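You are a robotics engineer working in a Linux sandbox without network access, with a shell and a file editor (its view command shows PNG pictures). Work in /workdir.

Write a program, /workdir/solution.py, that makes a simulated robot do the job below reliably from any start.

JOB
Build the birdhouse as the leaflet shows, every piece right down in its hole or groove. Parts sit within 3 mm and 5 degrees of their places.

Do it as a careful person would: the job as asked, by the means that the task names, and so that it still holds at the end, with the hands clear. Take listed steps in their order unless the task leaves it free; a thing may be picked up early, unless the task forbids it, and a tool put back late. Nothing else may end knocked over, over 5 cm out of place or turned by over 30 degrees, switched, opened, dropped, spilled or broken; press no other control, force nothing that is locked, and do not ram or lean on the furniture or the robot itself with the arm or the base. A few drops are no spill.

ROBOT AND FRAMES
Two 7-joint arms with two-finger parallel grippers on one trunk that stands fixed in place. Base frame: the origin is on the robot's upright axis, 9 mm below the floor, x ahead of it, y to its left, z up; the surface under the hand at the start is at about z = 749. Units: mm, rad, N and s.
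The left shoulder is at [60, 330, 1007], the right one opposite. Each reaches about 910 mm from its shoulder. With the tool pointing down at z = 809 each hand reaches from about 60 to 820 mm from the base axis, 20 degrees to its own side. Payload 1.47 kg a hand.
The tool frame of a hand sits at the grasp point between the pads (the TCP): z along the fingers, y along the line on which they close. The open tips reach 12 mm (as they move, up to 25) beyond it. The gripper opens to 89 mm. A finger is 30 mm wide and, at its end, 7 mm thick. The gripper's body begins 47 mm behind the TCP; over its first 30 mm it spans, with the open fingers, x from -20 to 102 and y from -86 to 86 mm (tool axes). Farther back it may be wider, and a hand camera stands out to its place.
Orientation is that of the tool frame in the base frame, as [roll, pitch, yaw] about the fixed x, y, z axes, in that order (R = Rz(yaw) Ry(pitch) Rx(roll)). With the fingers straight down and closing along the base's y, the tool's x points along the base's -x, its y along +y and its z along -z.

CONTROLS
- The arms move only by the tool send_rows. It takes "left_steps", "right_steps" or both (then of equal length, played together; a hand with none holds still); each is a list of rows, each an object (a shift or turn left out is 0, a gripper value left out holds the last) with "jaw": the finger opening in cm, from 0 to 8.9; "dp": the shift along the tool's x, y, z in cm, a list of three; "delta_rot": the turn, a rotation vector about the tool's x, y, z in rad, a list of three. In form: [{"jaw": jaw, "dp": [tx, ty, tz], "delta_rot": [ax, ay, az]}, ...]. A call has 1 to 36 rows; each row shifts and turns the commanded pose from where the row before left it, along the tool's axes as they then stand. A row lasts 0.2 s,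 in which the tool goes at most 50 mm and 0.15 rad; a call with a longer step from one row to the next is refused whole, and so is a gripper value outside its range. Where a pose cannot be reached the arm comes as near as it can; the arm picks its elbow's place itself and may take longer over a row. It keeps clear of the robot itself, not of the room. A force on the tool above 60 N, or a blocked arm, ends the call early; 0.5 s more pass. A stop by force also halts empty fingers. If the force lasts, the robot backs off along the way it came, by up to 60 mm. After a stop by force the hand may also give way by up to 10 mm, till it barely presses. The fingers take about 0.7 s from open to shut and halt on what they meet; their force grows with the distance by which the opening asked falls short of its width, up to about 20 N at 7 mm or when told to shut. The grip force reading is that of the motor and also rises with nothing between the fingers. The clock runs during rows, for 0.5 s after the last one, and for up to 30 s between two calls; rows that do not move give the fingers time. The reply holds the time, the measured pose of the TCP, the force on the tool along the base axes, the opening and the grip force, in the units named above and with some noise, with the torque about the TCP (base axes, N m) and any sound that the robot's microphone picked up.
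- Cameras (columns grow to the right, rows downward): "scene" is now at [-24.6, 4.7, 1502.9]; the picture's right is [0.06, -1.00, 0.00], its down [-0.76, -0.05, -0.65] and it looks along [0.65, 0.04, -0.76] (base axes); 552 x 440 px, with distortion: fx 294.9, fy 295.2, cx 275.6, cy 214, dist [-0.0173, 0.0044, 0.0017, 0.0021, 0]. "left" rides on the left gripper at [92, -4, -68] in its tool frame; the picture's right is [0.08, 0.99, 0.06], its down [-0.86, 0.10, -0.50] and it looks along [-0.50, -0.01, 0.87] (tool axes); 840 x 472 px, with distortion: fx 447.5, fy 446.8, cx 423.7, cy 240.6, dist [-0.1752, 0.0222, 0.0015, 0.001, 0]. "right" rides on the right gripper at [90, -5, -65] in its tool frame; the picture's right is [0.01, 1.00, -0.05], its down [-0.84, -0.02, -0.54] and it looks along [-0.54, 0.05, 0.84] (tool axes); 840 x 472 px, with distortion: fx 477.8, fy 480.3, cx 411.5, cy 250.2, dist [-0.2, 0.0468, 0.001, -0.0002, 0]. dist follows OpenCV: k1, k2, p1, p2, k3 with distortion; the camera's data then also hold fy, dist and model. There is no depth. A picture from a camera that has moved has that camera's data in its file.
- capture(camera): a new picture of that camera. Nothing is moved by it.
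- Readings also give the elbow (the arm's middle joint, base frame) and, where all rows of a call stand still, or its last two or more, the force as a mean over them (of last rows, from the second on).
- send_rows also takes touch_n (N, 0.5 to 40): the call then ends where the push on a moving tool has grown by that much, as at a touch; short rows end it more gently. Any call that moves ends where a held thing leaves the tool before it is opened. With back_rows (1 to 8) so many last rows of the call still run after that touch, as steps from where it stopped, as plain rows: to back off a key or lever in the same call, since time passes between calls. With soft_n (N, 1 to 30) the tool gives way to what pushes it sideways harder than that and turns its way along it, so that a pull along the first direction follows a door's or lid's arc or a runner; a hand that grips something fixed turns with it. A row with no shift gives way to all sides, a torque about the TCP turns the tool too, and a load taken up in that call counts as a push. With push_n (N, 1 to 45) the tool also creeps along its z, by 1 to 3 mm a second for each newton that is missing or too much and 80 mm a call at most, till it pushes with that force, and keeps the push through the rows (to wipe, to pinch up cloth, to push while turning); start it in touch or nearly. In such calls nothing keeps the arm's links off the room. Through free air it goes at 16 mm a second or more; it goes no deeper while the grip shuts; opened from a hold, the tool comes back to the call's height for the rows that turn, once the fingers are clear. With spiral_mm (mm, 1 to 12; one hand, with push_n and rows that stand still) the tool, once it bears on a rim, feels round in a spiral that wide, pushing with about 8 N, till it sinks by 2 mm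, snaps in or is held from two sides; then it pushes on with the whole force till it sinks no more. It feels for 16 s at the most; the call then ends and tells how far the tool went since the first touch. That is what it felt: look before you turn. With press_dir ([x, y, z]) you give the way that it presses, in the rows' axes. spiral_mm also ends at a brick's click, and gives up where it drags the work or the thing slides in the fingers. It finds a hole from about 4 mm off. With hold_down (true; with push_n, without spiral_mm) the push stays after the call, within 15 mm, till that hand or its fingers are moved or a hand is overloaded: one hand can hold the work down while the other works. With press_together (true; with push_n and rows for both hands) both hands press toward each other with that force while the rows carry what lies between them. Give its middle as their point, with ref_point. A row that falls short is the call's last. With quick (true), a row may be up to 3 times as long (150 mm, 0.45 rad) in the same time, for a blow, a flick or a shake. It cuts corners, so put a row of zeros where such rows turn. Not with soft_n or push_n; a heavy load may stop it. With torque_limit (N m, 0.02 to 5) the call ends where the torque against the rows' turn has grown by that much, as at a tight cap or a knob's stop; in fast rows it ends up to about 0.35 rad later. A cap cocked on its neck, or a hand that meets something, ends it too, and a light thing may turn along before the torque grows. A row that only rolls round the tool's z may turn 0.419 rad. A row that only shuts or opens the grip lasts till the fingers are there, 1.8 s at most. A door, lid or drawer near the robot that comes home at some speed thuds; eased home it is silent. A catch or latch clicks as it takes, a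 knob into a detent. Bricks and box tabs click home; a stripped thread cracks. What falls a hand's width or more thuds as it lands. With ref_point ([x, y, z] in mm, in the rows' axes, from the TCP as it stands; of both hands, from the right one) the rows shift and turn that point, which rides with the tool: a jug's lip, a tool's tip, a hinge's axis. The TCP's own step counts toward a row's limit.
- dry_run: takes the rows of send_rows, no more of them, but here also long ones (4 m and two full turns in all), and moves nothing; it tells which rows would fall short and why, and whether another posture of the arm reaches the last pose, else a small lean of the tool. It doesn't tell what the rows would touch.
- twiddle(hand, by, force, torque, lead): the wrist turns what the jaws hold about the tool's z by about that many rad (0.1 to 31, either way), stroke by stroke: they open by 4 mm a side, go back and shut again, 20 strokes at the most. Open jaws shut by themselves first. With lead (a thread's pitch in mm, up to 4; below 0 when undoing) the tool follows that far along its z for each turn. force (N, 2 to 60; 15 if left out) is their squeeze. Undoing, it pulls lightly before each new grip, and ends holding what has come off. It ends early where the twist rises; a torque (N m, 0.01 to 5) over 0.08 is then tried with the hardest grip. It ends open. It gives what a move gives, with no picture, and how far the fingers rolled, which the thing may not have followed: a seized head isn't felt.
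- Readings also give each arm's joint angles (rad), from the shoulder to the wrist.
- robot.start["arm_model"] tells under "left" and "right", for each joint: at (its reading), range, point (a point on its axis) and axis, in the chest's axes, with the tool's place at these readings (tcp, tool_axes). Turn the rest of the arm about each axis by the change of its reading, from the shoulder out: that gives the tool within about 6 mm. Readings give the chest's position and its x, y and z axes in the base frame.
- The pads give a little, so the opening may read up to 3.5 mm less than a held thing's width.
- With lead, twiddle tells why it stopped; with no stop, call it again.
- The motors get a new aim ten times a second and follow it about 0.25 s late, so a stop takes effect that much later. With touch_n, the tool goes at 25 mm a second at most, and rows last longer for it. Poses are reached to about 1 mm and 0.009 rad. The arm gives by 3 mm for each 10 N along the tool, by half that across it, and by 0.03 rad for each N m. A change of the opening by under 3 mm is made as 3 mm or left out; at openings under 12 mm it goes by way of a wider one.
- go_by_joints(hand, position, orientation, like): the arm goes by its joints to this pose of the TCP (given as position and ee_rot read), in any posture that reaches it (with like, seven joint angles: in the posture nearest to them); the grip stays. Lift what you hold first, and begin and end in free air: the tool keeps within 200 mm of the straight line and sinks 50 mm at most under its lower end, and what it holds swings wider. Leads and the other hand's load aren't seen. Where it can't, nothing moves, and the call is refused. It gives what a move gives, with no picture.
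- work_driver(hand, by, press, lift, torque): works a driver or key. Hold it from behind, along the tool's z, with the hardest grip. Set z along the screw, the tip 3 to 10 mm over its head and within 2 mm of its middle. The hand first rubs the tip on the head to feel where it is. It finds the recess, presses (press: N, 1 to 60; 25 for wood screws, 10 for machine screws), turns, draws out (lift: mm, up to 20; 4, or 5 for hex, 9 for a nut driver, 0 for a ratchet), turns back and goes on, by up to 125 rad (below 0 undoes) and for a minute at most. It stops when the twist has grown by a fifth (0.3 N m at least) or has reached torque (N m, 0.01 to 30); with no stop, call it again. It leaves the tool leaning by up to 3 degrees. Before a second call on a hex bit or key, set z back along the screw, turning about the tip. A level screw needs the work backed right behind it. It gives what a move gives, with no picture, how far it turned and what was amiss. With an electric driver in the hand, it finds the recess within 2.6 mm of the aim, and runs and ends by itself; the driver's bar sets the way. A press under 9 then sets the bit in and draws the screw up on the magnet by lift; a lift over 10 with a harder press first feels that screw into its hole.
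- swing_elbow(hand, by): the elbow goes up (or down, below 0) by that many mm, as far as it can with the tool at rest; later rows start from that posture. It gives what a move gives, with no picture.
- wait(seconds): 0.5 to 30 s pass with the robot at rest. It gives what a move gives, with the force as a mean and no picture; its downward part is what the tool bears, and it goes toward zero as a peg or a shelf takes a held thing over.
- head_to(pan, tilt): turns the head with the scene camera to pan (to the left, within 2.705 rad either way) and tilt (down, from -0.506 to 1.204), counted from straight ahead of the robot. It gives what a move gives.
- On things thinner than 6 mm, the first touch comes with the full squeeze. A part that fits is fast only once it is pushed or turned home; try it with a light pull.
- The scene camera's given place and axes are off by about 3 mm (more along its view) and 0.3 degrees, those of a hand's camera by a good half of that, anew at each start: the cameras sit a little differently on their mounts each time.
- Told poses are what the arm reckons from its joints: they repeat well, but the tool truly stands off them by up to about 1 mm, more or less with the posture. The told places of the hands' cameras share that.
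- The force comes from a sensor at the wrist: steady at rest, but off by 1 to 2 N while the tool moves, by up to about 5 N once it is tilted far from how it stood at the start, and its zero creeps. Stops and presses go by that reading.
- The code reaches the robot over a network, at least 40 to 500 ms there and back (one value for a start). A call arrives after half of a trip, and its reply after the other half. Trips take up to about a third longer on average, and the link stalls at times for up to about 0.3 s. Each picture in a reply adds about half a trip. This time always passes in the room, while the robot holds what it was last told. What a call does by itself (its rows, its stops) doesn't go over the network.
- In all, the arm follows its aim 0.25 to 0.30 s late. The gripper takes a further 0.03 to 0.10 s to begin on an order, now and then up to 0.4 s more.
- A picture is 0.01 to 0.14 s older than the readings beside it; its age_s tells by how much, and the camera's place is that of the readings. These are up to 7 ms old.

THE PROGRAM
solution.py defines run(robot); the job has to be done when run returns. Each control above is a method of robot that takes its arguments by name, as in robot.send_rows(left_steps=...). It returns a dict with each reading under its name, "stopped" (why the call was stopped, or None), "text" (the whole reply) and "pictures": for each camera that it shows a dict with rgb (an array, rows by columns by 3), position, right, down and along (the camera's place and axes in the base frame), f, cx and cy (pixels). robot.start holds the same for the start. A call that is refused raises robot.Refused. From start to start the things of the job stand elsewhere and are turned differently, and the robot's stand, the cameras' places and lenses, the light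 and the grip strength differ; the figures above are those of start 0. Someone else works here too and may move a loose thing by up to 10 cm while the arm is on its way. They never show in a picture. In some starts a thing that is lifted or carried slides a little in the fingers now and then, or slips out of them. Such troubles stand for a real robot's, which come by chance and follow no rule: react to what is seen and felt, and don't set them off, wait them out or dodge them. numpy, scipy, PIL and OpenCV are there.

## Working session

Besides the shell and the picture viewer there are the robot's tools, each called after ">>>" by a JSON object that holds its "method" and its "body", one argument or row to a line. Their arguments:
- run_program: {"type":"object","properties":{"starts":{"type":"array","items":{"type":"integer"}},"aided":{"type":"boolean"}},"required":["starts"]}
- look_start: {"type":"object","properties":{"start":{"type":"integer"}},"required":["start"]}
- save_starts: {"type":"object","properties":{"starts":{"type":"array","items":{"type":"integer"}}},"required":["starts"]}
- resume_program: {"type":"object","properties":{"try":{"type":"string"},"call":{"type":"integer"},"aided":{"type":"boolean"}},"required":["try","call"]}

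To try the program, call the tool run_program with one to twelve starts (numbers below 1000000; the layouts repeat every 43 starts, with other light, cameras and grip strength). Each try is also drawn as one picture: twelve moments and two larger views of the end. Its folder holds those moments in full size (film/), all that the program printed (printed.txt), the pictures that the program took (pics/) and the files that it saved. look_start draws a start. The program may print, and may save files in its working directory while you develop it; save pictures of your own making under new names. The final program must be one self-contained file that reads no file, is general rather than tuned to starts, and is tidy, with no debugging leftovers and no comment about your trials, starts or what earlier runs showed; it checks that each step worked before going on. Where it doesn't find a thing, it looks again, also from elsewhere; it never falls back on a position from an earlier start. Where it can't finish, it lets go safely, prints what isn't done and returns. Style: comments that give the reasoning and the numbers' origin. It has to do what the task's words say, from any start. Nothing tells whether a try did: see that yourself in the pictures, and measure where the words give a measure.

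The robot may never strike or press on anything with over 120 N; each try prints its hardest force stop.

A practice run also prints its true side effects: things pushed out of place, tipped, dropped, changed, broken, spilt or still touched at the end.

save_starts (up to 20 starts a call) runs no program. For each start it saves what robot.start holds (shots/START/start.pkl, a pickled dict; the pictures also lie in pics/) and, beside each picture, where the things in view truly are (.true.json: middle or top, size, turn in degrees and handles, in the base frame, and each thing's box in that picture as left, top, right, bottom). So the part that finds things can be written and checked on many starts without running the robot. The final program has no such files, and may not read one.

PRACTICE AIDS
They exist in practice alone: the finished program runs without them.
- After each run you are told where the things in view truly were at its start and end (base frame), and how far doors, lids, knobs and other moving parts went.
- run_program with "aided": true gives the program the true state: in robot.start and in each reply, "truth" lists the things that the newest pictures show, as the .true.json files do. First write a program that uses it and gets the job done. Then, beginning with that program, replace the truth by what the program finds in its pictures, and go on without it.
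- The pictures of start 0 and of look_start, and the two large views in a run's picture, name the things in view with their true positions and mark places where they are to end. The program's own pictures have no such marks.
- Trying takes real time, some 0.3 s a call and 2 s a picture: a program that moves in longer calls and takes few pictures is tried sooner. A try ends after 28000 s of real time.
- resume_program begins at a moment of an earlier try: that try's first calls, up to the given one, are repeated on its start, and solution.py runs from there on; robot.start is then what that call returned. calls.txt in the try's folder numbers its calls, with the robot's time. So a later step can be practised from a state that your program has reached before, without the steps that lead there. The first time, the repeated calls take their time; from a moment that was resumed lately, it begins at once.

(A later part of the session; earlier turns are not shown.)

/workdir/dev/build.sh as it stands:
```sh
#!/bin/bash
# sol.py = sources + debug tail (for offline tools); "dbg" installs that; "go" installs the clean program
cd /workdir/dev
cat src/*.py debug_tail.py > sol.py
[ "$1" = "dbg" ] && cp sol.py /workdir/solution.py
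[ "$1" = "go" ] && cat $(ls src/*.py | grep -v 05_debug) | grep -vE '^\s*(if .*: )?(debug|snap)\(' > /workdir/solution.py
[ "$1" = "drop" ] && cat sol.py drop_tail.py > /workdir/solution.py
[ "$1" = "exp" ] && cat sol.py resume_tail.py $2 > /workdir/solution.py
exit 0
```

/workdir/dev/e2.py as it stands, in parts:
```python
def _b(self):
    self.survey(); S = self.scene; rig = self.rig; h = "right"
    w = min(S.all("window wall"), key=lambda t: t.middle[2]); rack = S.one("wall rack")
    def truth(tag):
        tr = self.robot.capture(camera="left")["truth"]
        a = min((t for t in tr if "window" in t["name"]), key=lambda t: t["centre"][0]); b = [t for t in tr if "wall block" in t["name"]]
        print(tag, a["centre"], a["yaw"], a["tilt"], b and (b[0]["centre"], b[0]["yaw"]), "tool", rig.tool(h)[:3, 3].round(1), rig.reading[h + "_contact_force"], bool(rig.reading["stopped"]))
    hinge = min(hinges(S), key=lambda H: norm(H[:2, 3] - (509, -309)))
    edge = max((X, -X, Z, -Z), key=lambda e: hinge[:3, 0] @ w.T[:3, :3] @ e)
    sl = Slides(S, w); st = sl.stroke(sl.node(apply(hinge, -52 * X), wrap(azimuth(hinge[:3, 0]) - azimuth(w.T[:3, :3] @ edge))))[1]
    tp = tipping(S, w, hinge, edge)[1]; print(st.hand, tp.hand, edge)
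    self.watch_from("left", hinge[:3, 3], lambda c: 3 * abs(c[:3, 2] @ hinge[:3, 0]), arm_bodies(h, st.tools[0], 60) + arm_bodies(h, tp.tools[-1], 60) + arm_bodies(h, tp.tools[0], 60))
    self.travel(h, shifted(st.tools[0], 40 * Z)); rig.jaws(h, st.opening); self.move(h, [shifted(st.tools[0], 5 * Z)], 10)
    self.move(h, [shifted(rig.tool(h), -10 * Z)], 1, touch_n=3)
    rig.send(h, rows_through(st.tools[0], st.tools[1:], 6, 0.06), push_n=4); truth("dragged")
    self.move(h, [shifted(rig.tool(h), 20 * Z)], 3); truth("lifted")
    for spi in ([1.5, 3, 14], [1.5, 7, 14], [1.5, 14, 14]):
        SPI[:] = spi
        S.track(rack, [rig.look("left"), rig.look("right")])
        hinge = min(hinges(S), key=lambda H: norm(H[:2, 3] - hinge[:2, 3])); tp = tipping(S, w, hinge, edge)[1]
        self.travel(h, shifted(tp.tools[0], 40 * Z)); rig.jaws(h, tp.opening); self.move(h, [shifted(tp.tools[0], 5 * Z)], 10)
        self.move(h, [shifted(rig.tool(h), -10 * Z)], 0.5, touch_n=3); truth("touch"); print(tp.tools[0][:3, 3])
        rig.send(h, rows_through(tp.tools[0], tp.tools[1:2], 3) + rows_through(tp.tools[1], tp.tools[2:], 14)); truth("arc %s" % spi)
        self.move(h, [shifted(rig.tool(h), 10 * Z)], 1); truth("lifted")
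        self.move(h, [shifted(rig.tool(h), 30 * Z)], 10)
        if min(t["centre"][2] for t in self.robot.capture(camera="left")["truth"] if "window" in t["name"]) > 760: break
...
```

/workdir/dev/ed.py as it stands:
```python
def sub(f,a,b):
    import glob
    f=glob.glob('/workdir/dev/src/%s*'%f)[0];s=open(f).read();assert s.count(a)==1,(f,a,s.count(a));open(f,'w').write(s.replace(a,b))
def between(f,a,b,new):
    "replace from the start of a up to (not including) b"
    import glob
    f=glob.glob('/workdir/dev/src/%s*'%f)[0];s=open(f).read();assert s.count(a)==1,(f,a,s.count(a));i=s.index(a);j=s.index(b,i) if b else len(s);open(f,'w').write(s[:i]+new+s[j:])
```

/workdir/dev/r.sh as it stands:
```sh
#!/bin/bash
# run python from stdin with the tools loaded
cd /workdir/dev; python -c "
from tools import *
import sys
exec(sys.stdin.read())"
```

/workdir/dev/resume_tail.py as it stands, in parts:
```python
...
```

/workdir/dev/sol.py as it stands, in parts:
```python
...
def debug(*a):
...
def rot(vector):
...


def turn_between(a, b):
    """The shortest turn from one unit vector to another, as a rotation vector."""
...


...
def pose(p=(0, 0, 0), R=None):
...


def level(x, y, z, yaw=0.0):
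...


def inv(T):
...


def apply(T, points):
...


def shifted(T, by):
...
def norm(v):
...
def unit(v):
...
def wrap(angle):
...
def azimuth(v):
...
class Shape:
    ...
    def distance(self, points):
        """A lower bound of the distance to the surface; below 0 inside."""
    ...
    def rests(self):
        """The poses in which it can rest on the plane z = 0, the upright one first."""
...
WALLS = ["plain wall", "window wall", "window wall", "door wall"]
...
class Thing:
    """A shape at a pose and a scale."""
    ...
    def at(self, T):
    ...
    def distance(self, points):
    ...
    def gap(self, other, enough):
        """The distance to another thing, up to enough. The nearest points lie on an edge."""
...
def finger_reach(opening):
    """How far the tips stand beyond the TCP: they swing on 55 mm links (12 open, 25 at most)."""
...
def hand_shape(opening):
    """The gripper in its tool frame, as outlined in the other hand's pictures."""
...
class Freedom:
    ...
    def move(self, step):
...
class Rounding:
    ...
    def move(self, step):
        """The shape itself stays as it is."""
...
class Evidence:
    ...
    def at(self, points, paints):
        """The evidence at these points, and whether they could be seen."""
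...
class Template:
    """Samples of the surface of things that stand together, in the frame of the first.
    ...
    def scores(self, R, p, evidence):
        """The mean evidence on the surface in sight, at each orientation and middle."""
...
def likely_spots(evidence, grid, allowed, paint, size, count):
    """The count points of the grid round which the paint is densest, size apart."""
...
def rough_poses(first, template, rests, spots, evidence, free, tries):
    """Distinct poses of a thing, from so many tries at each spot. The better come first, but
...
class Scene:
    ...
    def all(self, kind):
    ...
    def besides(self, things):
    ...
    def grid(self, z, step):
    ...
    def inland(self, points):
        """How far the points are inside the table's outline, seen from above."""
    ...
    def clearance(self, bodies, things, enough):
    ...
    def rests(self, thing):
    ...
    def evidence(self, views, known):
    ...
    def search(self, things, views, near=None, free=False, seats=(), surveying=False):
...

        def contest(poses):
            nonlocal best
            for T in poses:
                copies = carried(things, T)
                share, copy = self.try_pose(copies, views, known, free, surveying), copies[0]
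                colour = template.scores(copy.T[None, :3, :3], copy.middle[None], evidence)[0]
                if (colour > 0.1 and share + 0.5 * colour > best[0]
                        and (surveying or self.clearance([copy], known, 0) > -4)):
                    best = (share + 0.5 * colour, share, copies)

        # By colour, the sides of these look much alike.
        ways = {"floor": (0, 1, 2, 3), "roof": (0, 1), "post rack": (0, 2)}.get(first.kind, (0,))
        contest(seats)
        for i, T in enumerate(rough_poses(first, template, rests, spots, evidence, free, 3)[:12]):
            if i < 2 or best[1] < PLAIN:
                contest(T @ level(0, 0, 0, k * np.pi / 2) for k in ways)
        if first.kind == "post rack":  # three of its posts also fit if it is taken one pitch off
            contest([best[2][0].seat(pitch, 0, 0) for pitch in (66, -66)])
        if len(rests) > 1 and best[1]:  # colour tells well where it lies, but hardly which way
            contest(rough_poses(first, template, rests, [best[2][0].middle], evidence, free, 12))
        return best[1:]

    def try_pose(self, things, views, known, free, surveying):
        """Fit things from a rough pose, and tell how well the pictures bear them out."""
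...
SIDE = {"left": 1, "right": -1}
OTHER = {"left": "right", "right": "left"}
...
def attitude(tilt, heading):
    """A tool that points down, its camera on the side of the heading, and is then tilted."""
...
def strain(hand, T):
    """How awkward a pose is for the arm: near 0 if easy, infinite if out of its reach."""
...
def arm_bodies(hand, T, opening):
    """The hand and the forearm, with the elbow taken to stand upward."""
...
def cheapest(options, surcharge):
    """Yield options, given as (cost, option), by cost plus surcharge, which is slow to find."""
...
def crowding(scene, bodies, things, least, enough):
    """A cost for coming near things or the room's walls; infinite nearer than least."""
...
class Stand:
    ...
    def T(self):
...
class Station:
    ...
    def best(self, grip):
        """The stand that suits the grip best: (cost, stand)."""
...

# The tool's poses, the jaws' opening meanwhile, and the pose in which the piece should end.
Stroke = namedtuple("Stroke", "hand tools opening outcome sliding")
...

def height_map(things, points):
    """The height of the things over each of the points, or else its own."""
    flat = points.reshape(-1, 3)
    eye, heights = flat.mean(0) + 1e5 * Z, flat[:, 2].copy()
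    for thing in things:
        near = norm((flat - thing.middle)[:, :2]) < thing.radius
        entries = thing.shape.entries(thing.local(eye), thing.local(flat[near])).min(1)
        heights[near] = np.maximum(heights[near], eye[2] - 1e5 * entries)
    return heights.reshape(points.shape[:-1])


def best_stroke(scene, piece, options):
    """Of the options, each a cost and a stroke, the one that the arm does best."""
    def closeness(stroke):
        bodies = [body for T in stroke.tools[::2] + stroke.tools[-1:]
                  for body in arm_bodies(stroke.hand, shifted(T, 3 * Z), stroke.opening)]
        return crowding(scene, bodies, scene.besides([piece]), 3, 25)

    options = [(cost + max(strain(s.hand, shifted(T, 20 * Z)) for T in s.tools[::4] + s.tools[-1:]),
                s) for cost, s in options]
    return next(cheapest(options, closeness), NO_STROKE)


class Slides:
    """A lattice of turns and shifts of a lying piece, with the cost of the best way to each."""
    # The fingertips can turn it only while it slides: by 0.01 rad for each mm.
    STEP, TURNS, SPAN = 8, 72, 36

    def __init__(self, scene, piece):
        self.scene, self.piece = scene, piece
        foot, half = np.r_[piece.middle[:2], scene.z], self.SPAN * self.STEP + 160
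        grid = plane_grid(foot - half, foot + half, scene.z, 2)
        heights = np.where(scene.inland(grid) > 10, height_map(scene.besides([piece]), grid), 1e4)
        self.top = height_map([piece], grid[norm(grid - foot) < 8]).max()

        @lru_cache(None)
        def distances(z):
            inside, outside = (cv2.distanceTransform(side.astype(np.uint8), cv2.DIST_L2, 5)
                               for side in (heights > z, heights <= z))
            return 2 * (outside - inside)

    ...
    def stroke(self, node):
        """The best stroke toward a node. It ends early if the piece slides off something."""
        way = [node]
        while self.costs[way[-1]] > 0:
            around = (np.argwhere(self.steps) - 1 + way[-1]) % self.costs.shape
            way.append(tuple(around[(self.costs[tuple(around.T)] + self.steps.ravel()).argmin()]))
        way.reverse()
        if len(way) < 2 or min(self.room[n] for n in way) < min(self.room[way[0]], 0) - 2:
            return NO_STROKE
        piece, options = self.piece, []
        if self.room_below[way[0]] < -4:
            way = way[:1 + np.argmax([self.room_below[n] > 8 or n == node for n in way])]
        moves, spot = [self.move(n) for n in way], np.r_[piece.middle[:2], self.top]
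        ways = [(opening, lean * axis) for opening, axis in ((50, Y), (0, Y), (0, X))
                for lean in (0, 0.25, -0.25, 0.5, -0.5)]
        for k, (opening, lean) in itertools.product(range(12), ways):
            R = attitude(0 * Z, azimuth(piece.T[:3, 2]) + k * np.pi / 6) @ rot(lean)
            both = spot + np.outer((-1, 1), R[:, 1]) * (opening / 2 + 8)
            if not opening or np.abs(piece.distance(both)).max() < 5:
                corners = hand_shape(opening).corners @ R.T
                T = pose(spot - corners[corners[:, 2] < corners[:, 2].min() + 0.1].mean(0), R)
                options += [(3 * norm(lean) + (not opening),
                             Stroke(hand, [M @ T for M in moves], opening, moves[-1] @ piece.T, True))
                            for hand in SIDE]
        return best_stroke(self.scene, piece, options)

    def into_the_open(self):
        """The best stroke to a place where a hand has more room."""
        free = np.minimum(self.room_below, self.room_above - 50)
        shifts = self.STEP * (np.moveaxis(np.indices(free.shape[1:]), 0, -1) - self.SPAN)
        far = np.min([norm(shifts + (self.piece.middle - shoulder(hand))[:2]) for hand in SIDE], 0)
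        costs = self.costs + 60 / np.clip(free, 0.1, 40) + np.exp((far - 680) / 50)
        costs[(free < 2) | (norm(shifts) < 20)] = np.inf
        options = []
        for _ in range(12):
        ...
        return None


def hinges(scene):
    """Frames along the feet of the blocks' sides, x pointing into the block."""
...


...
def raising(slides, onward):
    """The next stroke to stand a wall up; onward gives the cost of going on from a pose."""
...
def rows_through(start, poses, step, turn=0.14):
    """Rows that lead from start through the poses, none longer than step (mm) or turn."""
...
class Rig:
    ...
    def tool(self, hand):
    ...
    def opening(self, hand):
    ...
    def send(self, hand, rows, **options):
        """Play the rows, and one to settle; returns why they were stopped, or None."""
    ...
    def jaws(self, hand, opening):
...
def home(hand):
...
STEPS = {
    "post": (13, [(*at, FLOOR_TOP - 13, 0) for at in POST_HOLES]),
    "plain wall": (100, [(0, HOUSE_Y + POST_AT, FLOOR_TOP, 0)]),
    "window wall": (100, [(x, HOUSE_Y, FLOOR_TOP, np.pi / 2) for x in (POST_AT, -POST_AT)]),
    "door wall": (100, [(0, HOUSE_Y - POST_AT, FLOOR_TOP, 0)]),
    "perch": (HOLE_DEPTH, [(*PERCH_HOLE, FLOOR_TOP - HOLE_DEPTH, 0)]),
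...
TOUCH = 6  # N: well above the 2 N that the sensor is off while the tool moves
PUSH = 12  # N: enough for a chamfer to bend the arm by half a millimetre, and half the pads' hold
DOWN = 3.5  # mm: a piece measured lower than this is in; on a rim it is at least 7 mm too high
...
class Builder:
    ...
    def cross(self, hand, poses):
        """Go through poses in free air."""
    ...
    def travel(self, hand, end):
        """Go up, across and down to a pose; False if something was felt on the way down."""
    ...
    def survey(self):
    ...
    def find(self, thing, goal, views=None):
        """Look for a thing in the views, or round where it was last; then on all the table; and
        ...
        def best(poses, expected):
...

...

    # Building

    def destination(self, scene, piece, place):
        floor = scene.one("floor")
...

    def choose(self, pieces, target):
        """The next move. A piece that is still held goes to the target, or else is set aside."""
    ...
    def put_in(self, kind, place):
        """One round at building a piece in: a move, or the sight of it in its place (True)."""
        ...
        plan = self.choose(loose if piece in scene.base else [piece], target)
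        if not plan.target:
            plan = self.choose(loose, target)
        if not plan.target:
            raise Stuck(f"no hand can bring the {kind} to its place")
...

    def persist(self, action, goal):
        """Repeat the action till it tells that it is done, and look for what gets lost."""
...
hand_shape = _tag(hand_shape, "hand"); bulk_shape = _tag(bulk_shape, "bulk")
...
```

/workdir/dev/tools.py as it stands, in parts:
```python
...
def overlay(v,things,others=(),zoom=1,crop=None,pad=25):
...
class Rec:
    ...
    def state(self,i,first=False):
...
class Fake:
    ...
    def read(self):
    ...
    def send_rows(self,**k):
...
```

```bash
cd /workdir/dev; python - <<'E'
s=open('e2.py').read()
s=s.replace("([1.5, 3, 14], [1.5, 7, 14], [1.5, 14, 14])","([1.5, 14, 14],)")
a=s.index("        rig.send(h, rows_through(tp.tools[0]");b=s.index("        self.move(h, [shifted(rig.tool(h), 10 * Z)], 1)")
s=s[:a]+'''        rig.send(h, rows_through(tp.tools[0], tp.tools[1:2], 3))
        for i in range(1, 19, 2):
            rig.reading = self.robot.send_rows(right_steps=rows_through(tp.tools[i], tp.tools[i + 1:i + 3], 14)); truth("arc %d %s" % ((i + 1) * 5, rig.opening(h)))
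'''+s[b:]
open('e3.py','w').write(s)
E
./build.sh exp e3.py
```

```text
(no output)
```

>>> {"method": "resume_program", "body": {
  "try": "016_start22",
  "call": 271,
  "aided": true
}}

```text
start 22: the program ran to its end; ended at 601 s after 49 calls; force stops 0; side effects: house wall was dropped, not set down; picture: runs/021_start22/film.png
truly, at the start (base frame, mm): birdhouse floor middle [515.0, -49.0, 753.0], turned -107.0 degrees; grooved corner post middle [690.0, 327.0, 809.0], turned 90.0 degrees; grooved corner post middle [690.0, 265.0, 809.0], turned 90.0 degrees; grooved corner post middle [689.0, 204.0, 809.0], turned 90.0 degrees; grooved corner post middle [689.0, 143.0, 809.0], turned 90.0 degrees; pink door wall middle [623.0, -254.0, 798.0], turned 77.0 degrees; cream window wall middle [595.0, -369.0, 798.0], turned 77.0 degrees; green plain wall middle [542.0, -234.0, 798.0], turned 77.0 degrees; cream window wall middle [514.0, -350.0, 798.0], turned 77.0 degrees; picket fence middle [611.0, 319.0, 776.0], turned 90.0 degrees; picket fence middle [610.0, 152.0, 776.0], turned 90.0 degrees; yellow perch middle [389.0, -230.0, 769.0], turned 155.0 degrees; pine ceiling board middle [325.0, -375.0, 758.0], turned -32.0 degrees; blue roof middle [429.0, 266.0, 783.0], turned -98.0 degrees; red chimney middle [338.0, -40.0, 763.0], turned 127.0 degrees; wall block middle [568.0, -302.0, 754.0], turned -103.0 degrees
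truly, at the end (base frame, mm): birdhouse floor middle [513.0, -49.0, 753.0], turned -107.0 degrees; grooved corner post middle [503.0, 7.0, 807.0], turned 73.0 degrees; grooved corner post middle [472.0, -90.0, 807.0], turned 163.0 degrees; grooved corner post middle [600.0, -24.0, 807.0], turned 163.0 degrees; grooved corner post middle [569.0, -121.0, 807.0], turned 73.0 degrees; pink door wall middle [633.0, -256.0, 798.0], turned 77.0 degrees; cream window wall middle [602.0, -370.0, 798.0], turned 76.0 degrees; green plain wall middle [568.0, -202.0, 768.0], turned -112.0 degrees; cream window wall middle [471.0, -299.0, 745.0], turned 77.0 degrees; picket fence middle [611.0, 319.0, 776.0], turned 90.0 degrees; picket fence middle [610.0, 152.0, 776.0], turned 90.0 degrees; yellow perch middle [260.0, -123.0, 752.0], turned -2.0 degrees; pine ceiling board middle [325.0, -375.0, 758.0], turned -32.0 degrees; blue roof middle [429.0, 266.0, 783.0], turned -98.0 degrees; red chimney middle [338.0, -40.0, 763.0], turned 127.0 degrees; wall block middle [575.0, -303.0, 754.0], turned -103.0 degrees
right right [-0. -0. -1.]
dragged [458.0, -296.0, 745.0] 77.0 90 ([568.0, -302.0, 754.0], -103.0) tool [ 457.4 -297.8  771.2] [-1.4, 1.9, 5.0] False
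lifted [458.0, -297.0, 745.0] 77.0 90 ([568.0, -302.0, 754.0], -103.0) tool [ 456.8 -298.   789.7] [-0.2, 0.3, 0.0] False
touch [458.0, -297.0, 745.0] 77.0 90 ([568.0, -302.0, 754.0], -103.0) tool [ 394.3 -284.5  768.2] [-0.2, 0.5, 0.3] True
[ 394.36998181 -284.5232745   767.88201727]
arc 10 13.6 [469.0, -299.0, 753.0] 77.0 81 ([572.0, -302.0, 754.0], -103.0) tool [ 410.1 -289.1  783. ] [-2.0, 0.1, 0.1] False
arc 20 14.1 [471.0, -299.0, 748.0] 77.0 87 ([575.0, -303.0, 754.0], -103.0) tool [ 416.9 -290.1  799.2] [-0.3, 0.2, 0.0] False
arc 30 14.1 [471.0, -299.0, 745.0] 77.0 90 ([575.0, -303.0, 754.0], -103.0) tool [ 424.5 -291.3  812.2] [-0.3, 0.4, -0.2] False
arc 40 14.1 [471.0, -299.0, 745.0] 77.0 90 ([575.0, -303.0, 754.0], -103.0) tool [ 434.3 -295.6  825.3] [-0.2, 0.4, 0.0] False
arc 50 14.1 [471.0, -299.0, 745.0] 77.0 90 ([575.0, -303.0, 754.0], -103.0) tool [ 447.5 -296.3  836. ] [-0.2, 0.3, 0.1] False
arc 60 14.1 [471.0, -299.0, 745.0] 77.0 90 ([575.0, -303.0, 754.0], -103.0) tool [ 461.1 -298.8  844. ] [-0.3, 0.6, 0.1] False
arc 70 14.1 [471.0, -299.0, 745.0] 77.0 90 ([575.0, -303.0, 754.0], -103.0) tool [ 475.3 -303.4  850. ] [-0.2, 0.3, 0.1] False
arc 80 14.1 [471.0, -299.0, 745.0] 77.0 90 ([575.0, -303.0, 754.0], -103.0) tool [ 490.9 -307.3  854.3] [-0.4, 0.5, -0.3] False
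arc 90 14.1 [471.0, -299.0, 745.0] 77.0 90 ([575.0, -303.0, 754.0], -103.0) tool [ 504.6 -310.3  855. ] [-0.2, 0.5, 0.0] False
lifted [471.0, -299.0, 745.0] 77.0 90 ([575.0, -303.0, 754.0], -103.0) tool [ 505.1 -310.   864.3] [-0.4, 0.3, 0.0] False
The birdhouse is built.
cpu 2 pics 16 calls 49
```

```bash
cd /workdir/dev; cat > t19.py <<'E'
# recovery planning on recorded falls
from tools import *
import sys
cases=pickle.load(open('falls016.pkl','rb'));recs={}
def case(i):
    run,s,sn,ix=cases[i]
    if s not in recs: recs.clear();recs[s]=Rec(s,run)
    r=recs[s];d=r.snaps[sn];vs,d['views']=d['views'],[];S,_=r.state(sn);d['views']=vs;p=S.things[ix]
    S.things=[t for t in S.things if t is p or t in S.base or t.kind not in WALLS+['fence']]
    return S,p
if __name__=='__main__':
  for i in (1,6,7,8,12,18,19,23,24,25,33,34,38,39):
    S,p=case(i);t=time.time();out=[]
    for _ in range(5):
        sl=Slides(S,p);st=raising(sl,lambda T:np.inf if T[2,2]<-.5 and p.kind!='plain wall' else 2*(abs(T[2,2])<.5));tag='to' 
        if not st: st=sl.into_the_open();tag='open'
        if not st: out.append('NONE');break
        out.append((tag if st.sliding else 'TIP',st.hand,len(st.tools),st.opening));p.T=st.outcome
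        if not st.sliding: break
        n=p.T[:3,1]*np.sign(p.T[2,1]);c=p.middle;p.T=pose((*c[:2],S.z+3*S.scale),rot(turn_between(n,Z)))@pose(-c)@p.T
    print(i,out,p.middle,round(time.time()-t))
E
./build.sh; python t19.py
```

```text
1 [('to', 'right', 19, 50), ('TIP', 'right', 20, 14)] [475.2  -29.81 796.85] 26
6 [('to', 'right', 11, 50), ('TIP', 'right', 20, 14)] [ 533.81 -219.66  787.62] 120
7 [('to', 'right', 5, 50), ('TIP', 'right', 20, 14)] [ 519.92 -278.11  787.62] 19
8 [('to', 'right', 11, 50), ('TIP', 'right', 20, 14)] [ 525.34 -254.7   787.62] 42
12 ['NONE'] [ 334.34 -180.71  742.39] 0
18 ['NONE'] [679.21 146.76 789.87] 66
19 [('to', 'left', 33, 0), ('TIP', 'left', 20, 14)] [651.85 434.84 794.16] 14
23 [('to', 'left', 5, 50), ('TIP', 'left', 20, 14)] [513.34 526.55 796.56] 17
24 [('to', 'left', 40, 0), ('to', 'left', 14, 50), ('TIP', 'left', 20, 14)] [442.62 138.68 796.56] 26
25 [('to', 'left', 12, 50), ('TIP', 'left', 20, 14)] [532.74 188.29 794.78] 51
33 [('to', 'right', 7, 50), ('TIP', 'right', 20, 14)] [ 475.08 -198.78  791.38] 31
34 [('to', 'left', 5, 50), ('TIP', 'right', 20, 14)] [525.41 -19.38 791.38] 8
38 ['NONE'] [764.64   4.19 738.34] 2
39 [('TIP', 'left', 20, 14)] [698.09 112.21 781.95] 6
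```

```bash
cd /workdir/dev; python - <<'E'
s=open('e2.py').read()
s=s.replace("for spi in ([1.5, 3, 14], [1.5, 7, 14], [1.5, 14, 14]):","for spi, end, up in (([1.5, 7, 14], 6, 0), ([1.5, 7, 14], 9, 0), ([1.5, 7, 14], 12, 0), ([1.5, 7, 14], 16, 0), ([1.5, 7, 14], 9, 2), ([1.5, 7, 14], 14, 2)):")
a=s.index("        rig.send(h, rows_through(tp.tools[0]")
s=s[:a].replace('''; truth("touch"); print(tp.tools[0][:3, 3])''','')+'''        rig.reading = self.robot.send_rows(right_steps=rows_through(shifted(tp.tools[0], -up * Z), tp.tools[:2], 3) + rows_through(tp.tools[1], tp.tools[2:end + 1], 14)); truth("arc %d %s" % ((end - 1) * 5, up))
        self.move(h, [shifted(rig.tool(h), -30 * hinge[:3, 0] + 20 * Z)], 10); truth("   after")
Builder.build = _b
'''
open('e3.py','w').write(s)
E
./build.sh exp e3.py
```

```text
(no output)
```

>>> {"method": "resume_program", "body": {
  "try": "016_start22",
  "call": 271,
  "aided": true
}}

```text
start 22: the program ran to its end; ended at 681 s after 84 calls; force stops 0; side effects: house wall was dropped, not set down; picture: runs/022_start22/film.png
truly, at the start (base frame, mm): birdhouse floor middle [515.0, -49.0, 753.0], turned -107.0 degrees; grooved corner post middle [690.0, 327.0, 809.0], turned 90.0 degrees; grooved corner post middle [690.0, 265.0, 809.0], turned 90.0 degrees; grooved corner post middle [689.0, 204.0, 809.0], turned 90.0 degrees; grooved corner post middle [689.0, 143.0, 809.0], turned 90.0 degrees; pink door wall middle [623.0, -254.0, 798.0], turned 77.0 degrees; cream window wall middle [595.0, -369.0, 798.0], turned 77.0 degrees; green plain wall middle [542.0, -234.0, 798.0], turned 77.0 degrees; cream window wall middle [514.0, -350.0, 798.0], turned 77.0 degrees; picket fence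 middle [611.0, 319.0, 776.0], turned 90.0 degrees; picket fence middle [610.0, 152.0, 776.0], turned 90.0 degrees; yellow perch middle [389.0, -230.0, 769.0], turned 155.0 degrees; pine ceiling board middle [325.0, -375.0, 758.0], turned -32.0 degrees; blue roof middle [429.0, 266.0, 783.0], turned -98.0 degrees; red chimney middle [338.0, -40.0, 763.0], turned 127.0 degrees; wall block middle [568.0, -302.0, 754.0], turned -103.0 degrees
truly, at the end (base frame, mm): birdhouse floor middle [513.0, -49.0, 753.0], turned -107.0 degrees; grooved corner post middle [503.0, 7.0, 807.0], turned 73.0 degrees; grooved corner post middle [472.0, -90.0, 807.0], turned 163.0 degrees; grooved corner post middle [600.0, -24.0, 807.0], turned 163.0 degrees; grooved corner post middle [569.0, -121.0, 807.0], turned 73.0 degrees; pink door wall middle [648.0, -259.0, 798.0], turned 76.0 degrees; cream window wall middle [614.0, -372.0, 798.0], turned 75.0 degrees; green plain wall middle [583.0, -203.0, 768.0], turned -113.0 degrees; cream window wall middle [486.0, -297.0, 745.0], turned 76.0 degrees; picket fence middle [611.0, 319.0, 776.0], turned 90.0 degrees; picket fence middle [610.0, 152.0, 776.0], turned 90.0 degrees; yellow perch middle [260.0, -123.0, 752.0], turned -2.0 degrees; pine ceiling board middle [325.0, -375.0, 758.0], turned -32.0 degrees; blue roof middle [429.0, 266.0, 783.0], turned -98.0 degrees; red chimney middle [338.0, -40.0, 763.0], turned 127.0 degrees; wall block middle [589.0, -304.0, 754.0], turned -104.0 degrees
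right right [-0. -0. -1.]
dragged [458.0, -295.0, 745.0] 76.0 90 ([568.0, -302.0, 754.0], -103.0) tool [ 457.6 -296.7  771.3] [-1.1, 1.8, 4.3] False
lifted [458.0, -295.0, 745.0] 76.0 90 ([568.0, -302.0, 754.0], -103.0) tool [ 457.3 -297.7  790.3] [0.0, 0.3, -0.1] False
arc 25 0 [468.0, -297.0, 745.0] 76.0 90 ([572.0, -302.0, 754.0], -104.0) tool [ 417.7 -290.5  806.1] [-0.4, 0.3, -0.2] False
   after [468.0, -297.0, 745.0] 76.0 90 ([572.0, -302.0, 754.0], -104.0) tool [ 388.3 -282.9  825.6] [-0.2, 0.4, 0.0] False
arc 40 0 [472.0, -296.0, 745.0] 76.0 90 ([576.0, -303.0, 754.0], -104.0) tool [ 433.7 -293.5  825.1] [-0.4, 0.5, -0.1] False
   after [472.0, -296.0, 745.0] 76.0 90 ([576.0, -303.0, 754.0], -104.0) tool [ 404.1 -286.6  844.5] [0.0, 0.1, -0.1] False
arc 55 0 [476.0, -296.0, 745.0] 76.0 90 ([579.0, -303.0, 754.0], -104.0) tool [ 454.5 -297.2  840.1] [-0.4, 0.6, 0.0] False
   after [476.0, -296.0, 745.0] 76.0 90 ([579.0, -303.0, 754.0], -104.0) tool [ 425.6 -289.9  859.8] [0.1, 0.4, -0.1] False
arc 75 0 [479.0, -296.0, 745.0] 76.0 90 ([583.0, -304.0, 754.0], -104.0) tool [ 484.7 -304.   852.1] [-0.1, 0.5, 0.3] False
   after [479.0, -296.0, 745.0] 76.0 90 ([583.0, -304.0, 754.0], -104.0) tool [ 455.5 -296.4  872. ] [0.0, 0.5, -0.1] False
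arc 40 2 [482.0, -296.0, 745.0] 76.0 90 ([585.0, -304.0, 754.0], -104.0) tool [ 444.  -292.5  827.7] [-0.3, 0.4, -0.1] False
   after [482.0, -296.0, 745.0] 76.0 90 ([585.0, -304.0, 754.0], -104.0) tool [ 415.2 -284.7  847.6] [-0.2, 0.6, -0.2] False
arc 65 2 [486.0, -297.0, 745.0] 76.0 90 ([589.0, -304.0, 754.0], -104.0) tool [ 478.1 -299.1  850. ] [-0.4, 0.4, -0.1] False
   after [486.0, -297.0, 745.0] 76.0 90 ([589.0, -304.0, 754.0], -104.0) tool [ 448.6 -291.3  869.5] [-0.2, 0.6, -0.2] False
The birdhouse is built.
cpu 4 pics 26 calls 84
```

```bash
cd /workdir/dev; python - <<'E'
from ed import *
between('65',"# The tool's poses, the jaws'",'def height_map','''# The tool's poses, the jaws' opening meanwhile, the pose in which the piece should end, and the
# stroke by which the other hand holds the block.
Stroke = namedtuple("Stroke", "hand tools opening outcome steady", defaults=(None, None))
NO_STROKE = (np.inf, None)
RUN_UP = 6  # mm between a wall and its block, and the finger and the wall, before the tipping
SQUEEZE = 2.2  # mm that the finger closes in on the wall: 8 N, which the arm's steps never undo


''')
between('65','def best_stroke','class Slides','''def pressings(spot, heading, opening):
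    """Tool poses with the fingertips on a spot: (cost, pose)."""
    leans = [0 * Y] + [lean * axis for axis in ((Y,) if opening else (X, Y))
                       for lean in (0.3, -0.3, 0.6, -0.6)]
    for k, lean in itertools.product(range(8), leans):
        R = attitude(0 * Z, heading + k * np.pi / 4) @ rot(lean)
        corners = hand_shape(opening).corners @ R.T
        lowest = corners[corners[:, 2] < corners[:, 2].min() + 0.1].mean(0)
        yield 3 * norm(lean), pose(spot - lowest, R)


def best_stroke(scene, things, options):
    """Of the options, each a cost and a stroke, the one that the arm does best among the things."""
    arms = [t for t in things if t.kind in ("hand", "arm")]

    def closeness(stroke):
        bodies = [body for T in stroke.tools[:-1:2] + stroke.tools[-1:]
                  for body in arm_bodies(stroke.hand, shifted(T, 4 * Z), stroke.opening)]
        if any(body.gap(arm, 25) < 25 for body in bodies for arm in arms):
            return np.inf
        return crowding(scene, bodies, things, 3, 4)

    return next(cheapest([(cost + max(strain(s.hand, shifted(T, 20 * Z))
                                      for T in s.tools[:-1:5] + s.tools[-1:]), s)
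                          for cost, s in options], closeness), NO_STROKE)


''')
between('65','        ways = [(opening, lean * axis)','    def into_the_open','''        for opening in (50, 0):  # set apart, the fingertips turn it better
            for cost, T in pressings(spot, azimuth(piece.T[:3, 2]), opening):
                both = spot + np.outer((-1, 1), T[:3, 1]) * (opening / 2 + 8)
                if not opening or np.abs(piece.distance(both)).max() < 5:
                    options += [(cost + (not opening), Stroke(hand, [M @ T for M in moves], opening,
                                                              moves[-1] @ piece.T)) for hand in SIDE]
        return best_stroke(self.scene, self.scene.besides([piece]), options)

''')
between('65','def hinges',None,'''def hinges(block, z):
    """Frames along the foot of a block's sides, x pointing into it."""
    for k in range(4):
        depth, length = np.roll(block.scale * block.shape.high[:2], k)
        T = level(*block.T[:2, 3], z, azimuth(block.T[:3, 0]) + k * np.pi / 2)
        yield from (T @ pose((-depth, y, 0)) for y in np.arange(20 - length, length - 20, 12))


def tipping(scene, wall, block, hinge, edge):
    """The stroke that pushes a flat wall up to a hinge and tips it upright. edge is the direction,
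    in the wall's frame, of the edge that it will stand on."""
    length, thickness = wall.scale * np.abs([edge, Y]) @ (wall.shape.high - wall.shape.low)
    up, others = np.sign(wall.T[2, 1]) * Y, scene.besides([wall])
    flat = (pose((-length / 2, 0, thickness / 2), np.array([edge, np.cross(up, edge), up]))
            @ pose(-wall.scale * wall.shape.middle))
    # Its foot backs away from the block by its thickness as it turns.
    moves = [hinge @ pose(-thickness * np.sin(a) * X, rot(a * Y))
             for a in np.linspace(0, np.pi / 2, 19)]
    if scene.clearance([wall.at(M @ flat) for M in moves[::3]], others, 0) < -1:
        return NO_STROKE
    points = [apply(hinge, (-length - 2 * RUN_UP, 0, 0.5))]
    points += [apply(M, (-length, 0, 0.5)) for M in moves]
    options = []
    for k, hand in itertools.product(range(4), SIDE):
        R = hinge[:3, :3] @ attitude(0 * Z, k * np.pi / 2)
        front = hinge[:3, :3] @ ((15, 7)[k % 2], 0, -finger_reach(0))
        options.append((1 - k % 2, Stroke(hand, [pose(p - front, R) for p in points], 0)))
    cost, stroke = best_stroke(scene, others, options)
    if not stroke:
        return NO_STROKE
    # The blocks slide at 2 N, so the other hand holds this one down, near the line of the push.
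    options, inner = [], block.scale * (block.shape.high - (16, 16, 0))
    for y in (0, 35, -35, 70, -70):
        spot = apply(block.T, np.clip(apply(inv(block.T) @ hinge, (999, y, 999)), -inner, inner))
        options += [(cost + abs(y) / 35, Stroke(OTHER[stroke.hand], [T], 0))
                    for cost, T in pressings(spot, azimuth(hinge[:3, 0]), 0)]
    others += [body for T in stroke.tools[1::9] for body in arm_bodies(stroke.hand, T, 0)]
    more, steady = best_stroke(scene, others, options)
    return cost + more, stroke._replace(outcome=moves[-1] @ flat, steady=steady)


def raising(slides):
    """The next stroke to stand a wall up: on its foot if it may be, else on a side."""
    scene, wall, options = slides.scene, slides.piece, []
    edges = [(0, -Z), (4, X), (4, -X)] + [(0, Z)] * (wall.kind == "plain wall")
    for block in map(scene.one, ("floor", "post rack", "wall rack")):
        for hinge, (cost, edge) in itertools.product(hinges(block, scene.z), edges):
            middle = apply(hinge, -(wall.scale * wall.shape.middle[2] + RUN_UP) * X + 3 * Z)
            turn = wrap(azimuth(hinge[:3, 0]) - azimuth(wall.T[:3, :3] @ edge))
            off = np.abs([*(middle - wall.middle) @ hinge[:3, :3], turn])
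            node = None if (off < (RUN_UP + 2, 9, 3, 0.15)).all() else slides.node(middle, turn)
            options.append((cost + (3 + slides.costs[node] if node else 0),
                            (node, block, hinge, edge)))

    def strokes():
        for cost, (node, *how) in cheapest(options, lambda option: 0):
            more, stroke = tipping(scene, wall, *how)
            if node and more < np.inf:
                cost, (more, stroke) = cost + more, slides.stroke(node)
            if more < np.inf:
                yield cost + more, stroke

    return min(itertools.islice(strokes(), 8), key=lambda option: option[0], default=NO_STROKE)[1]


''')
sub('65','scene.inland(grid) > 10, height_map','scene.inland(grid) > -25, height_map')
s=open('t19.py').read()
s=s.replace("raising(sl,lambda T:np.inf if T[2,2]<-.5 and p.kind!='plain wall' else 2*(abs(T[2,2])<.5))","raising(sl)").replace("tag if st.sliding else 'TIP'","'TIP %d'%round(st.outcome[2,2]) if st.steady else tag").replace("if not st.sliding: break","if st.steady: break")
open('t19.py','w').write(s)
sub('80','''    # Building

''','''    def touch_down(self, stroke):
        """Set the fingertips down where the stroke begins."""
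        hand, start = stroke.hand, stroke.tools[0]
        self.rig.jaws(hand, stroke.opening)
        return (self.travel(hand, shifted(start, 7 * Z))
                and self.move(hand, [shifted(start, -8 * Z)], 0.7, touch_n=LIGHT))

    def rearrange(self, piece):
        """Slide a fallen piece clear, or tip it up if it is a wall; False if there is no way."""
        rig, slides = self.rig, Slides(self.scene, piece)
        stroke = piece.kind in WALLS and raising(slides) or slides.into_the_open()
        if not stroke:
            return False
        hand, tools, steady = stroke.hand, stroke.tools, stroke.steady
        debug(" STROKE", hand, len(tools), stroke.opening, "tip" if steady else "slide", piece.middle, piece.at(stroke.outcome).middle)
        if (not steady or self.touch_down(steady)) and self.touch_down(stroke):
            debug("   touched", rig.tool(hand)[:3, 3] - tools[0][:3, 3])
            if steady:
                rig.send(steady.hand, [{}, {}], push_n=STEADY, hold_down=True)
                ahead = unit(tools[1][:3, 3] - tools[0][:3, 3])
                self.move(hand, [shifted(rig.tool(hand), 4 * RUN_UP * ahead)], 0.7, touch_n=LIGHT)
                debug("   flush", rig.tool(hand)[:3, 3] - tools[1][:3, 3])
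                foot = tools[-1][:3, 3] * (1, 1, 0) + tools[1][2, 3] * Z
                arc = [shifted(T, SQUEEZE * unit(foot - T[:3, 3])) for T in tools[1:]]
                rig.send(hand, rows_through(tools[1], arc[:1] + arc, 5))
                debug("   tipped", rig.reading[hand + "_contact_force"], rig.reading[steady.hand + "_contact_force"], rig.reading["stopped"])
            else:
                rig.send(hand, rows_through(tools[0], tools, 4), push_n=LIGHT + 1)
            piece.T = stroke.outcome
        for hand in (hand, OTHER[hand]):
            self.move(hand, [shifted(rig.tool(hand), 8 * Z)], 1)
            self.travel(hand, home(hand))
        return True

    # Building

''')
sub('80','''        if not plan.target:
            plan = self.choose(loose, target)
''','''        if not plan.target and not self.load and piece not in scene.base and self.rearrange(piece):
            self.find(piece, goal)
            return False
        if not plan.target:
            plan = self.choose(loose, target)
''')
sub('80','PUSH = 12','LIGHT = 3  # N: the least touch that is felt surely, in slow rows\nSTEADY = 25  # N: holds a block against three times the push that tips a wall up\nPUSH = 12')
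# seats may lie inside other things
sub('50','''        def contest(poses):
''','''        def contest(poses, sunk=surveying):
''')
sub('50','(surveying or self.clearance([copy], known, 0) > -4)','(sunk or self.clearance([copy], known, 0) > -4)')
sub('50','contest(seats)','contest(seats, True)')
sub('50','''        return best[1:]
''','''        if first.kind in WALLS and best[1]:  # it is all but square
            middle = pose(first.scale * first.shape.middle)
            contest([best[2][0].T @ middle @ pose(R=rot(k * np.pi / 2 * Y)) @ inv(middle)
                     for k in (1, 2, 3)])
        return best[1:]
''')
E
cat > e4.py <<'E'
def _b(self):
    self.survey()
    kind = "window wall"
    self.persist(lambda: self.put_in(kind, STEPS[kind][1][0]), STEPS[kind][1][0])
Builder.build = _b
ROUNDS = 5
E
./build.sh exp e4.py; python t19.py
```

```text
1 [('to', 'right', 19, 50), ('TIP 1', 'right', 20, 0)] [467.62 -18.74 796.85] 13
6 [('to', 'right', 18, 50), ('TIP -1', 'right', 20, 0)] [ 500.75 -141.26  787.62] 13
7 [('to', 'right', 20, 50), ('TIP 1', 'right', 20, 0)] [ 501.18 -141.67  787.62] 9
8 [('to', 'right', 12, 50), ('to', 'right', 17, 50), ('TIP 1', 'right', 20, 0)] [ 501.16 -141.54  787.62] 14
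12 [('to', 'right', 3, 50), ('to', 'right', 12, 50), ('TIP -1', 'right', 20, 0)] [ 428.78 -126.87  786.31] 12
18 ['NONE'] [679.21 146.76 789.87] 26
19 [('open', 'left', 29, 50), ('open', 'left', 9, 50), ('open', 'left', 4, 50), ('open', 'left', 4, 50), ('open', 'left', 4, 50)] [581.72 528.2  749.41] 21
23 [('to', 'left', 20, 50), ('TIP -1', 'left', 20, 0)] [553.09 554.46 796.56] 17
24 [('to', 'left', 35, 0), ('to', 'left', 2, 50), ('TIP 1', 'left', 20, 0)] [450.76 169.32 796.56] 23
25 [('to', 'left', 28, 0), ('to', 'left', 3, 50), ('TIP 1', 'left', 20, 0)] [450.84 168.68 796.56] 11
33 [('to', 'right', 20, 50), ('to', 'right', 4, 50), ('TIP 1', 'right', 20, 0)] [392.88 -95.27 791.38] 12
34 [('open', 'right', 5, 50), ('open', 'right', 3, 50), ('open', 'right', 3, 50), ('open', 'right', 3, 50), ('open', 'right', 3, 50)] [631.3  -74.46 745.48] 109
38 [('open', 'right', 9, 50), ('open', 'right', 4, 50), ('open', 'right', 4, 50), ('open', 'right', 4, 50), ('open', 'right', 4, 50)] [756.64 -59.81 739.13] 7
39 [('to', 'left', 22, 50), ('TIP 1', 'left', 20, 0)] [561.03  34.47 781.95] 9
```

```bash
cd /workdir/dev; python mkres.py 016:21:94 016:27:66 016:25:66 016:22:54; ./build.sh exp e4.py
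```

```text
016:21:94 try 016_start21 call 353 353 684.1 s send_rows 684.1
016:27:66 try 016_start27 call 259 259 550.7 s go_by_joints 550.7
016:25:66 try 016_start25 call 266 266 507.9 s go_by_joints 507.9
016:22:54 try 016_start22 call 229 229 423.7 s send_rows 423.7
```

>>> {"method": "resume_program", "body": {
  "try": "016_start21",
  "call": 353,
  "aided": true
}}

```text
start 21: the program ran to its end; ended at 1178 s after 208 calls; force stops 0; side effects: house wall was dropped, not set down; picture: runs/023_start21/film.png
truly, at the start (base frame, mm): birdhouse floor middle [559.0, 13.0, 761.0], turned -172.0 degrees; grooved corner post middle [626.0, -154.0, 819.0], turned 104.0 degrees; grooved corner post middle [642.0, -215.0, 819.0], turned 104.0 degrees; grooved corner post middle [658.0, -277.0, 819.0], turned 104.0 degrees; grooved corner post middle [674.0, -339.0, 819.0], turned 104.0 degrees; pink door wall middle [676.0, 345.0, 807.0], turned 63.0 degrees; cream window wall middle [753.0, 305.0, 807.0], turned -117.0 degrees; green plain wall middle [619.0, 236.0, 807.0], turned -117.0 degrees; cream window wall middle [696.0, 196.0, 807.0], turned 63.0 degrees; picket fence middle [549.0, -183.0, 785.0], turned 104.0 degrees; picket fence middle [593.0, -351.0, 785.0], turned 104.0 degrees; yellow perch middle [801.0, -375.0, 777.0], turned 111.0 degrees; pine ceiling board middle [425.0, -352.0, 766.0], turned 69.0 degrees; blue roof middle [489.0, 253.0, 792.0], turned 57.0 degrees; red chimney middle [691.0, -436.0, 772.0], turned 96.0 degrees; post block middle [608.0, -257.0, 762.0], turned -76.0 degrees
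truly, at the end (base frame, mm): birdhouse floor middle [559.0, 14.0, 761.0], turned -172.0 degrees; grooved corner post middle [608.0, 49.0, 817.0], turned 98.0 degrees; grooved corner post middle [503.0, 34.0, 817.0], turned -172.0 degrees; grooved corner post middle [622.0, -56.0, 817.0], turned -172.0 degrees; grooved corner post middle [517.0, -70.0, 817.0], turned -172.0 degrees; pink door wall middle [676.0, 345.0, 807.0], turned 63.0 degrees; cream window wall middle [418.0, -30.0, 753.0], turned 90.0 degrees; green plain wall middle [615.0, 237.0, 807.0], turned -117.0 degrees; cream window wall middle [696.0, 196.0, 807.0], turned 63.0 degrees; picket fence middle [549.0, -183.0, 785.0], turned 105.0 degrees; picket fence middle [592.0, -351.0, 785.0], turned 105.0 degrees; yellow perch middle [801.0, -375.0, 777.0], turned 111.0 degrees; pine ceiling board middle [425.0, -352.0, 766.0], turned 69.0 degrees; blue roof middle [489.0, 253.0, 792.0], turned 57.0 degrees; red chimney middle [691.0, -436.0, 772.0], turned 96.0 degrees
Stopped, as too many tries have failed. Not built in: plain wall, window wall, door wall, perch, fence, ceiling, roof, chimney.
cpu 76 pics 25 calls 208
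```

```bash
cd /workdir/runs; grep -v "track" 023_start21/log.txt | cut -c1-200 | head -50
```

```text
RESUMED 016:21:94 684.1 684.1
 STROKE right 19 50 slide [409.66 100.54 764.09] [417.66 -27.46 764.09]
   unwound [ 0.24  0.42  0.9   1.26 -0.33  1.61  0.92] [ 0.73  0.31  0.2   1.26 -0.06  1.58  0.76]
   touched [0.24 1.16 2.08]
   FIND window wall [417.66 -27.46 764.09]
   unwound [-0.29  0.02  0.62  1.66  0.27  1.52  1.24] [-0.29  0.02  0.62  1.66  0.27  1.52  1.24]
   unwound [ 0.05  0.11  0.85  1.96 -0.12  1.15 -1.26] [ 0.81  0.07  0.06  1.96 -0.04  1.15 -1.32] #0
   refound window wall 0.756 [394.23  -0.83 752.91] 1.555 free 0.756 [394.23  -0.83 752.91] 1.555 #8
 STROKE right 10 50 slide [394.23  -0.83 752.91] [418.23 -24.83 752.91]
   touched [-0.63  0.23  0.27]
   FIND window wall [418.23 -24.83 752.91]
   unwound [-0.1   0.02  0.43  1.65  0.27  1.52  1.25] [-0.1   0.02  0.43  1.65  0.27  1.52  1.25] #9
   refound window wall 0.688 [409.17 -18.14 753.07] 1.554 free 0.687 [409.16 -18.15 753.08] 1.555 #17
 STROKE right 5 50 slide [409.17 -18.14 753.07] [417.17 -26.14 753.07]
   touched [-0.87  0.54 -0.08]
   FIND window wall [417.17 -26.14 753.07] #18
   refound window wall 0.699 [415.32 -26.28 753.2 ] 1.56 free 0.7 [415.31 -26.29 753.21] 1.56 #26
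 STROKE right 3 50 slide [415.32 -26.28 753.2 ] [415.32 -26.28 753.2 ]
   touched [ 0.68 -1.12  0.02]
   FIND window wall [415.32 -26.28 753.2 ] #27
   refound window wall 0.699 [415.58 -27.61 753.17] 1.559 free 0.699 [415.58 -27.61 753.17] 1.56 #35
 STROKE right 3 50 slide [415.58 -27.61 753.17] [415.58 -27.61 753.17]
   touched [ 0.82  0.31 -0.05]
   FIND window wall [415.58 -27.61 753.17] #36
   refound window wall 0.701 [418.18 -29.12 753.14] 1.561 free 0.699 [418.17 -29.12 753.14] 1.561 #44
GAVE UP too many tries have failed
```

```bash
cd /workdir/dev; python - <<'E'
from ed import *
sub('65','''    points = [apply(hinge, (-length - 2 * RUN_UP, 0, 0.5))]''','''    points = [apply(hinge, (-length - 3 * RUN_UP - 4, 0, 0.5))]''')
sub('65','(off < (RUN_UP + 2, 9, 3, 0.15))','(off < (RUN_UP + 1, 9, 3, 0.3))')
sub('65','RUN_UP = 6 ','RUN_UP = 9 ')
sub('80','rows_through(tools[0], tools, 4), push_n=LIGHT + 1)','rows_through(tools[0], tools[1:], 12), push_n=LIGHT)')
sub('80','shifted(rig.tool(hand), 4 * RUN_UP * ahead)','shifted(rig.tool(hand), 5 * RUN_UP * ahead)')
E
./build.sh exp e4.py
```

```text
(no output)
```

>>> {"method": "resume_program", "body": {
  "try": "016_start21",
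  "call": 353,
  "aided": true
}}

```text
start 21: the program ran to its end; ended at 979 s after 139 calls; force stops 0; side effects: house wall was dropped, not set down; picture: runs/024_start21/film.png
truly, at the start (base frame, mm): birdhouse floor middle [559.0, 13.0, 761.0], turned -172.0 degrees; grooved corner post middle [626.0, -154.0, 819.0], turned 104.0 degrees; grooved corner post middle [642.0, -215.0, 819.0], turned 104.0 degrees; grooved corner post middle [658.0, -277.0, 819.0], turned 104.0 degrees; grooved corner post middle [674.0, -339.0, 819.0], turned 104.0 degrees; pink door wall middle [676.0, 345.0, 807.0], turned 63.0 degrees; cream window wall middle [753.0, 305.0, 807.0], turned -117.0 degrees; green plain wall middle [619.0, 236.0, 807.0], turned -117.0 degrees; cream window wall middle [696.0, 196.0, 807.0], turned 63.0 degrees; picket fence middle [549.0, -183.0, 785.0], turned 104.0 degrees; picket fence middle [593.0, -351.0, 785.0], turned 104.0 degrees; yellow perch middle [801.0, -375.0, 777.0], turned 111.0 degrees; pine ceiling board middle [425.0, -352.0, 766.0], turned 69.0 degrees; blue roof middle [489.0, 253.0, 792.0], turned 57.0 degrees; red chimney middle [691.0, -436.0, 772.0], turned 96.0 degrees; post block middle [608.0, -257.0, 762.0], turned -76.0 degrees
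truly, at the end (base frame, mm): birdhouse floor middle [559.0, 14.0, 761.0], turned -172.0 degrees; grooved corner post middle [608.0, 49.0, 817.0], turned 98.0 degrees; grooved corner post middle [503.0, 34.0, 817.0], turned -172.0 degrees; grooved corner post middle [622.0, -56.0, 817.0], turned -172.0 degrees; grooved corner post middle [517.0, -71.0, 817.0], turned -172.0 degrees; pink door wall middle [676.0, 345.0, 807.0], turned 63.0 degrees; cream window wall middle [399.0, 72.0, 764.0], turned 33.0 degrees; green plain wall middle [615.0, 237.0, 807.0], turned -117.0 degrees; cream window wall middle [696.0, 196.0, 807.0], turned 63.0 degrees; picket fence middle [549.0, -183.0, 785.0], turned 105.0 degrees; picket fence middle [592.0, -351.0, 785.0], turned 105.0 degrees; yellow perch middle [801.0, -375.0, 777.0], turned 111.0 degrees; pine ceiling board middle [425.0, -352.0, 766.0], turned 69.0 degrees; blue roof middle [489.0, 253.0, 792.0], turned 57.0 degrees; red chimney middle [691.0, -436.0, 772.0], turned 96.0 degrees
Stopped, as the window wall isn't to be seen. Not built in: plain wall, window wall, door wall, perch, fence, ceiling, roof, chimney.
cpu 98 pics 32 calls 139
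```

```bash
cd /workdir/runs; grep -vE "track|unwound|FIND" 024_start21/log.txt | cut -c1-200 | head -50
```

```text
RESUMED 016:21:94 684.1 684.1
 STROKE right 19 50 slide [409.66 100.54 764.09] [417.66 -27.46 764.09]
   touched [0.24 1.56 2.28]
   refound window wall 0.157 [279.24 245.41 794.94] 1.498 free 0.186 [282.83 245.03 802.24] 2.944 #8
   refound window wall 0.151 [244.34 110.28 751.79] 1.625 free 0.152 [244.08 107.77 751.84] 1.624 #17
   refound window wall 0.262 [1021.58 -255.35  795.33] 3.11 free 0.265 [1021.95 -254.8   795.45] 3.092 #27 #28
   refound leaflet 0.558 [883.97  34.91 877.63]
   refound window wall 0.232 [ 998.97 -277.4   796.21] 2.99 free 0.226 [ 992.94 -284.4   805.48] 1.575 #37
GAVE UP the window wall isn't to be seen
```

```bash
cd /workdir/dev; ./r.sh <<'E'
r=Rec(21,'024');S,V=r.state(8)
w=min(S.all('window wall'),key=lambda t:t.middle[2])
grid([overlay(v,S.things,zoom=400,crop=[Thing('ceiling',pose((399,72,764)),1.3)]) for v in V],5)
known=S.besides([w]);ev=S.evidence(V,known)
spots=[]
for z in S.z+np.arange(10,160,25):
    g=S.grid(z,4);al=(S.inland(g)>.35*w.radius)&(norm((g-w.middle)[...,:2])<220)
    sp=likely_spots(ev,g,al,w.shape.paint,.8*w.radius,5);spots+=sp
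print(np.array(spots[:8]))
tp=Template([w],False)
for T in rough_poses(w,tp,S.rests(w),spots,ev,True,3)[:8]:
    c=[w.at(T)];m=c[0].middle;sh=S.try_pose(c,V,known,True,False);print(m,c[0].middle,round(sh,2),tp.scores(c[0].T[None,:3,:3],c[0].middle[None],ev),S.clearance(c,known,0))
E
```

```text
[[443.26  71.   759.49]
 [403.26  35.   759.49]
 [403.26 107.   759.49]
 [363.26  71.   759.49]
 [523.26 111.   759.49]
 [423.26  67.   784.49]
 [371.26  55.   784.49]
 [347.26 103.   784.49]]
[279.36 140.59 744.72] [283.49 144.99 748.51] 0.16 [0.62] -56.863132284318
[368.62 132.49 873.35] [367.92 130.87 874.89] 0.09 [0.47] 0
[353.38  70.26 849.53] [353.77  70.03 851.21] 0.11 [0.48] 0
[ 259.02 -184.59  792.11] [ 258.05 -183.71  797.71] 0.06 [0.49] 0
[395.42  83.15 756.44] [395.83  86.81 748.79] 0.22 [0.47] -56.155128223694305
[281.34 147.36 785.58] [291.34 147.57 786.54] 0.12 [0.53] -24.17720583440905
[367.37 143.3  872.07] [370.32 144.84 874.52] 0.12 [0.46] 0
[ 269.76 -178.37  801.45] [ 270.58 -176.53  799.34] 0.09 [0.46] -8.462614439048252
```

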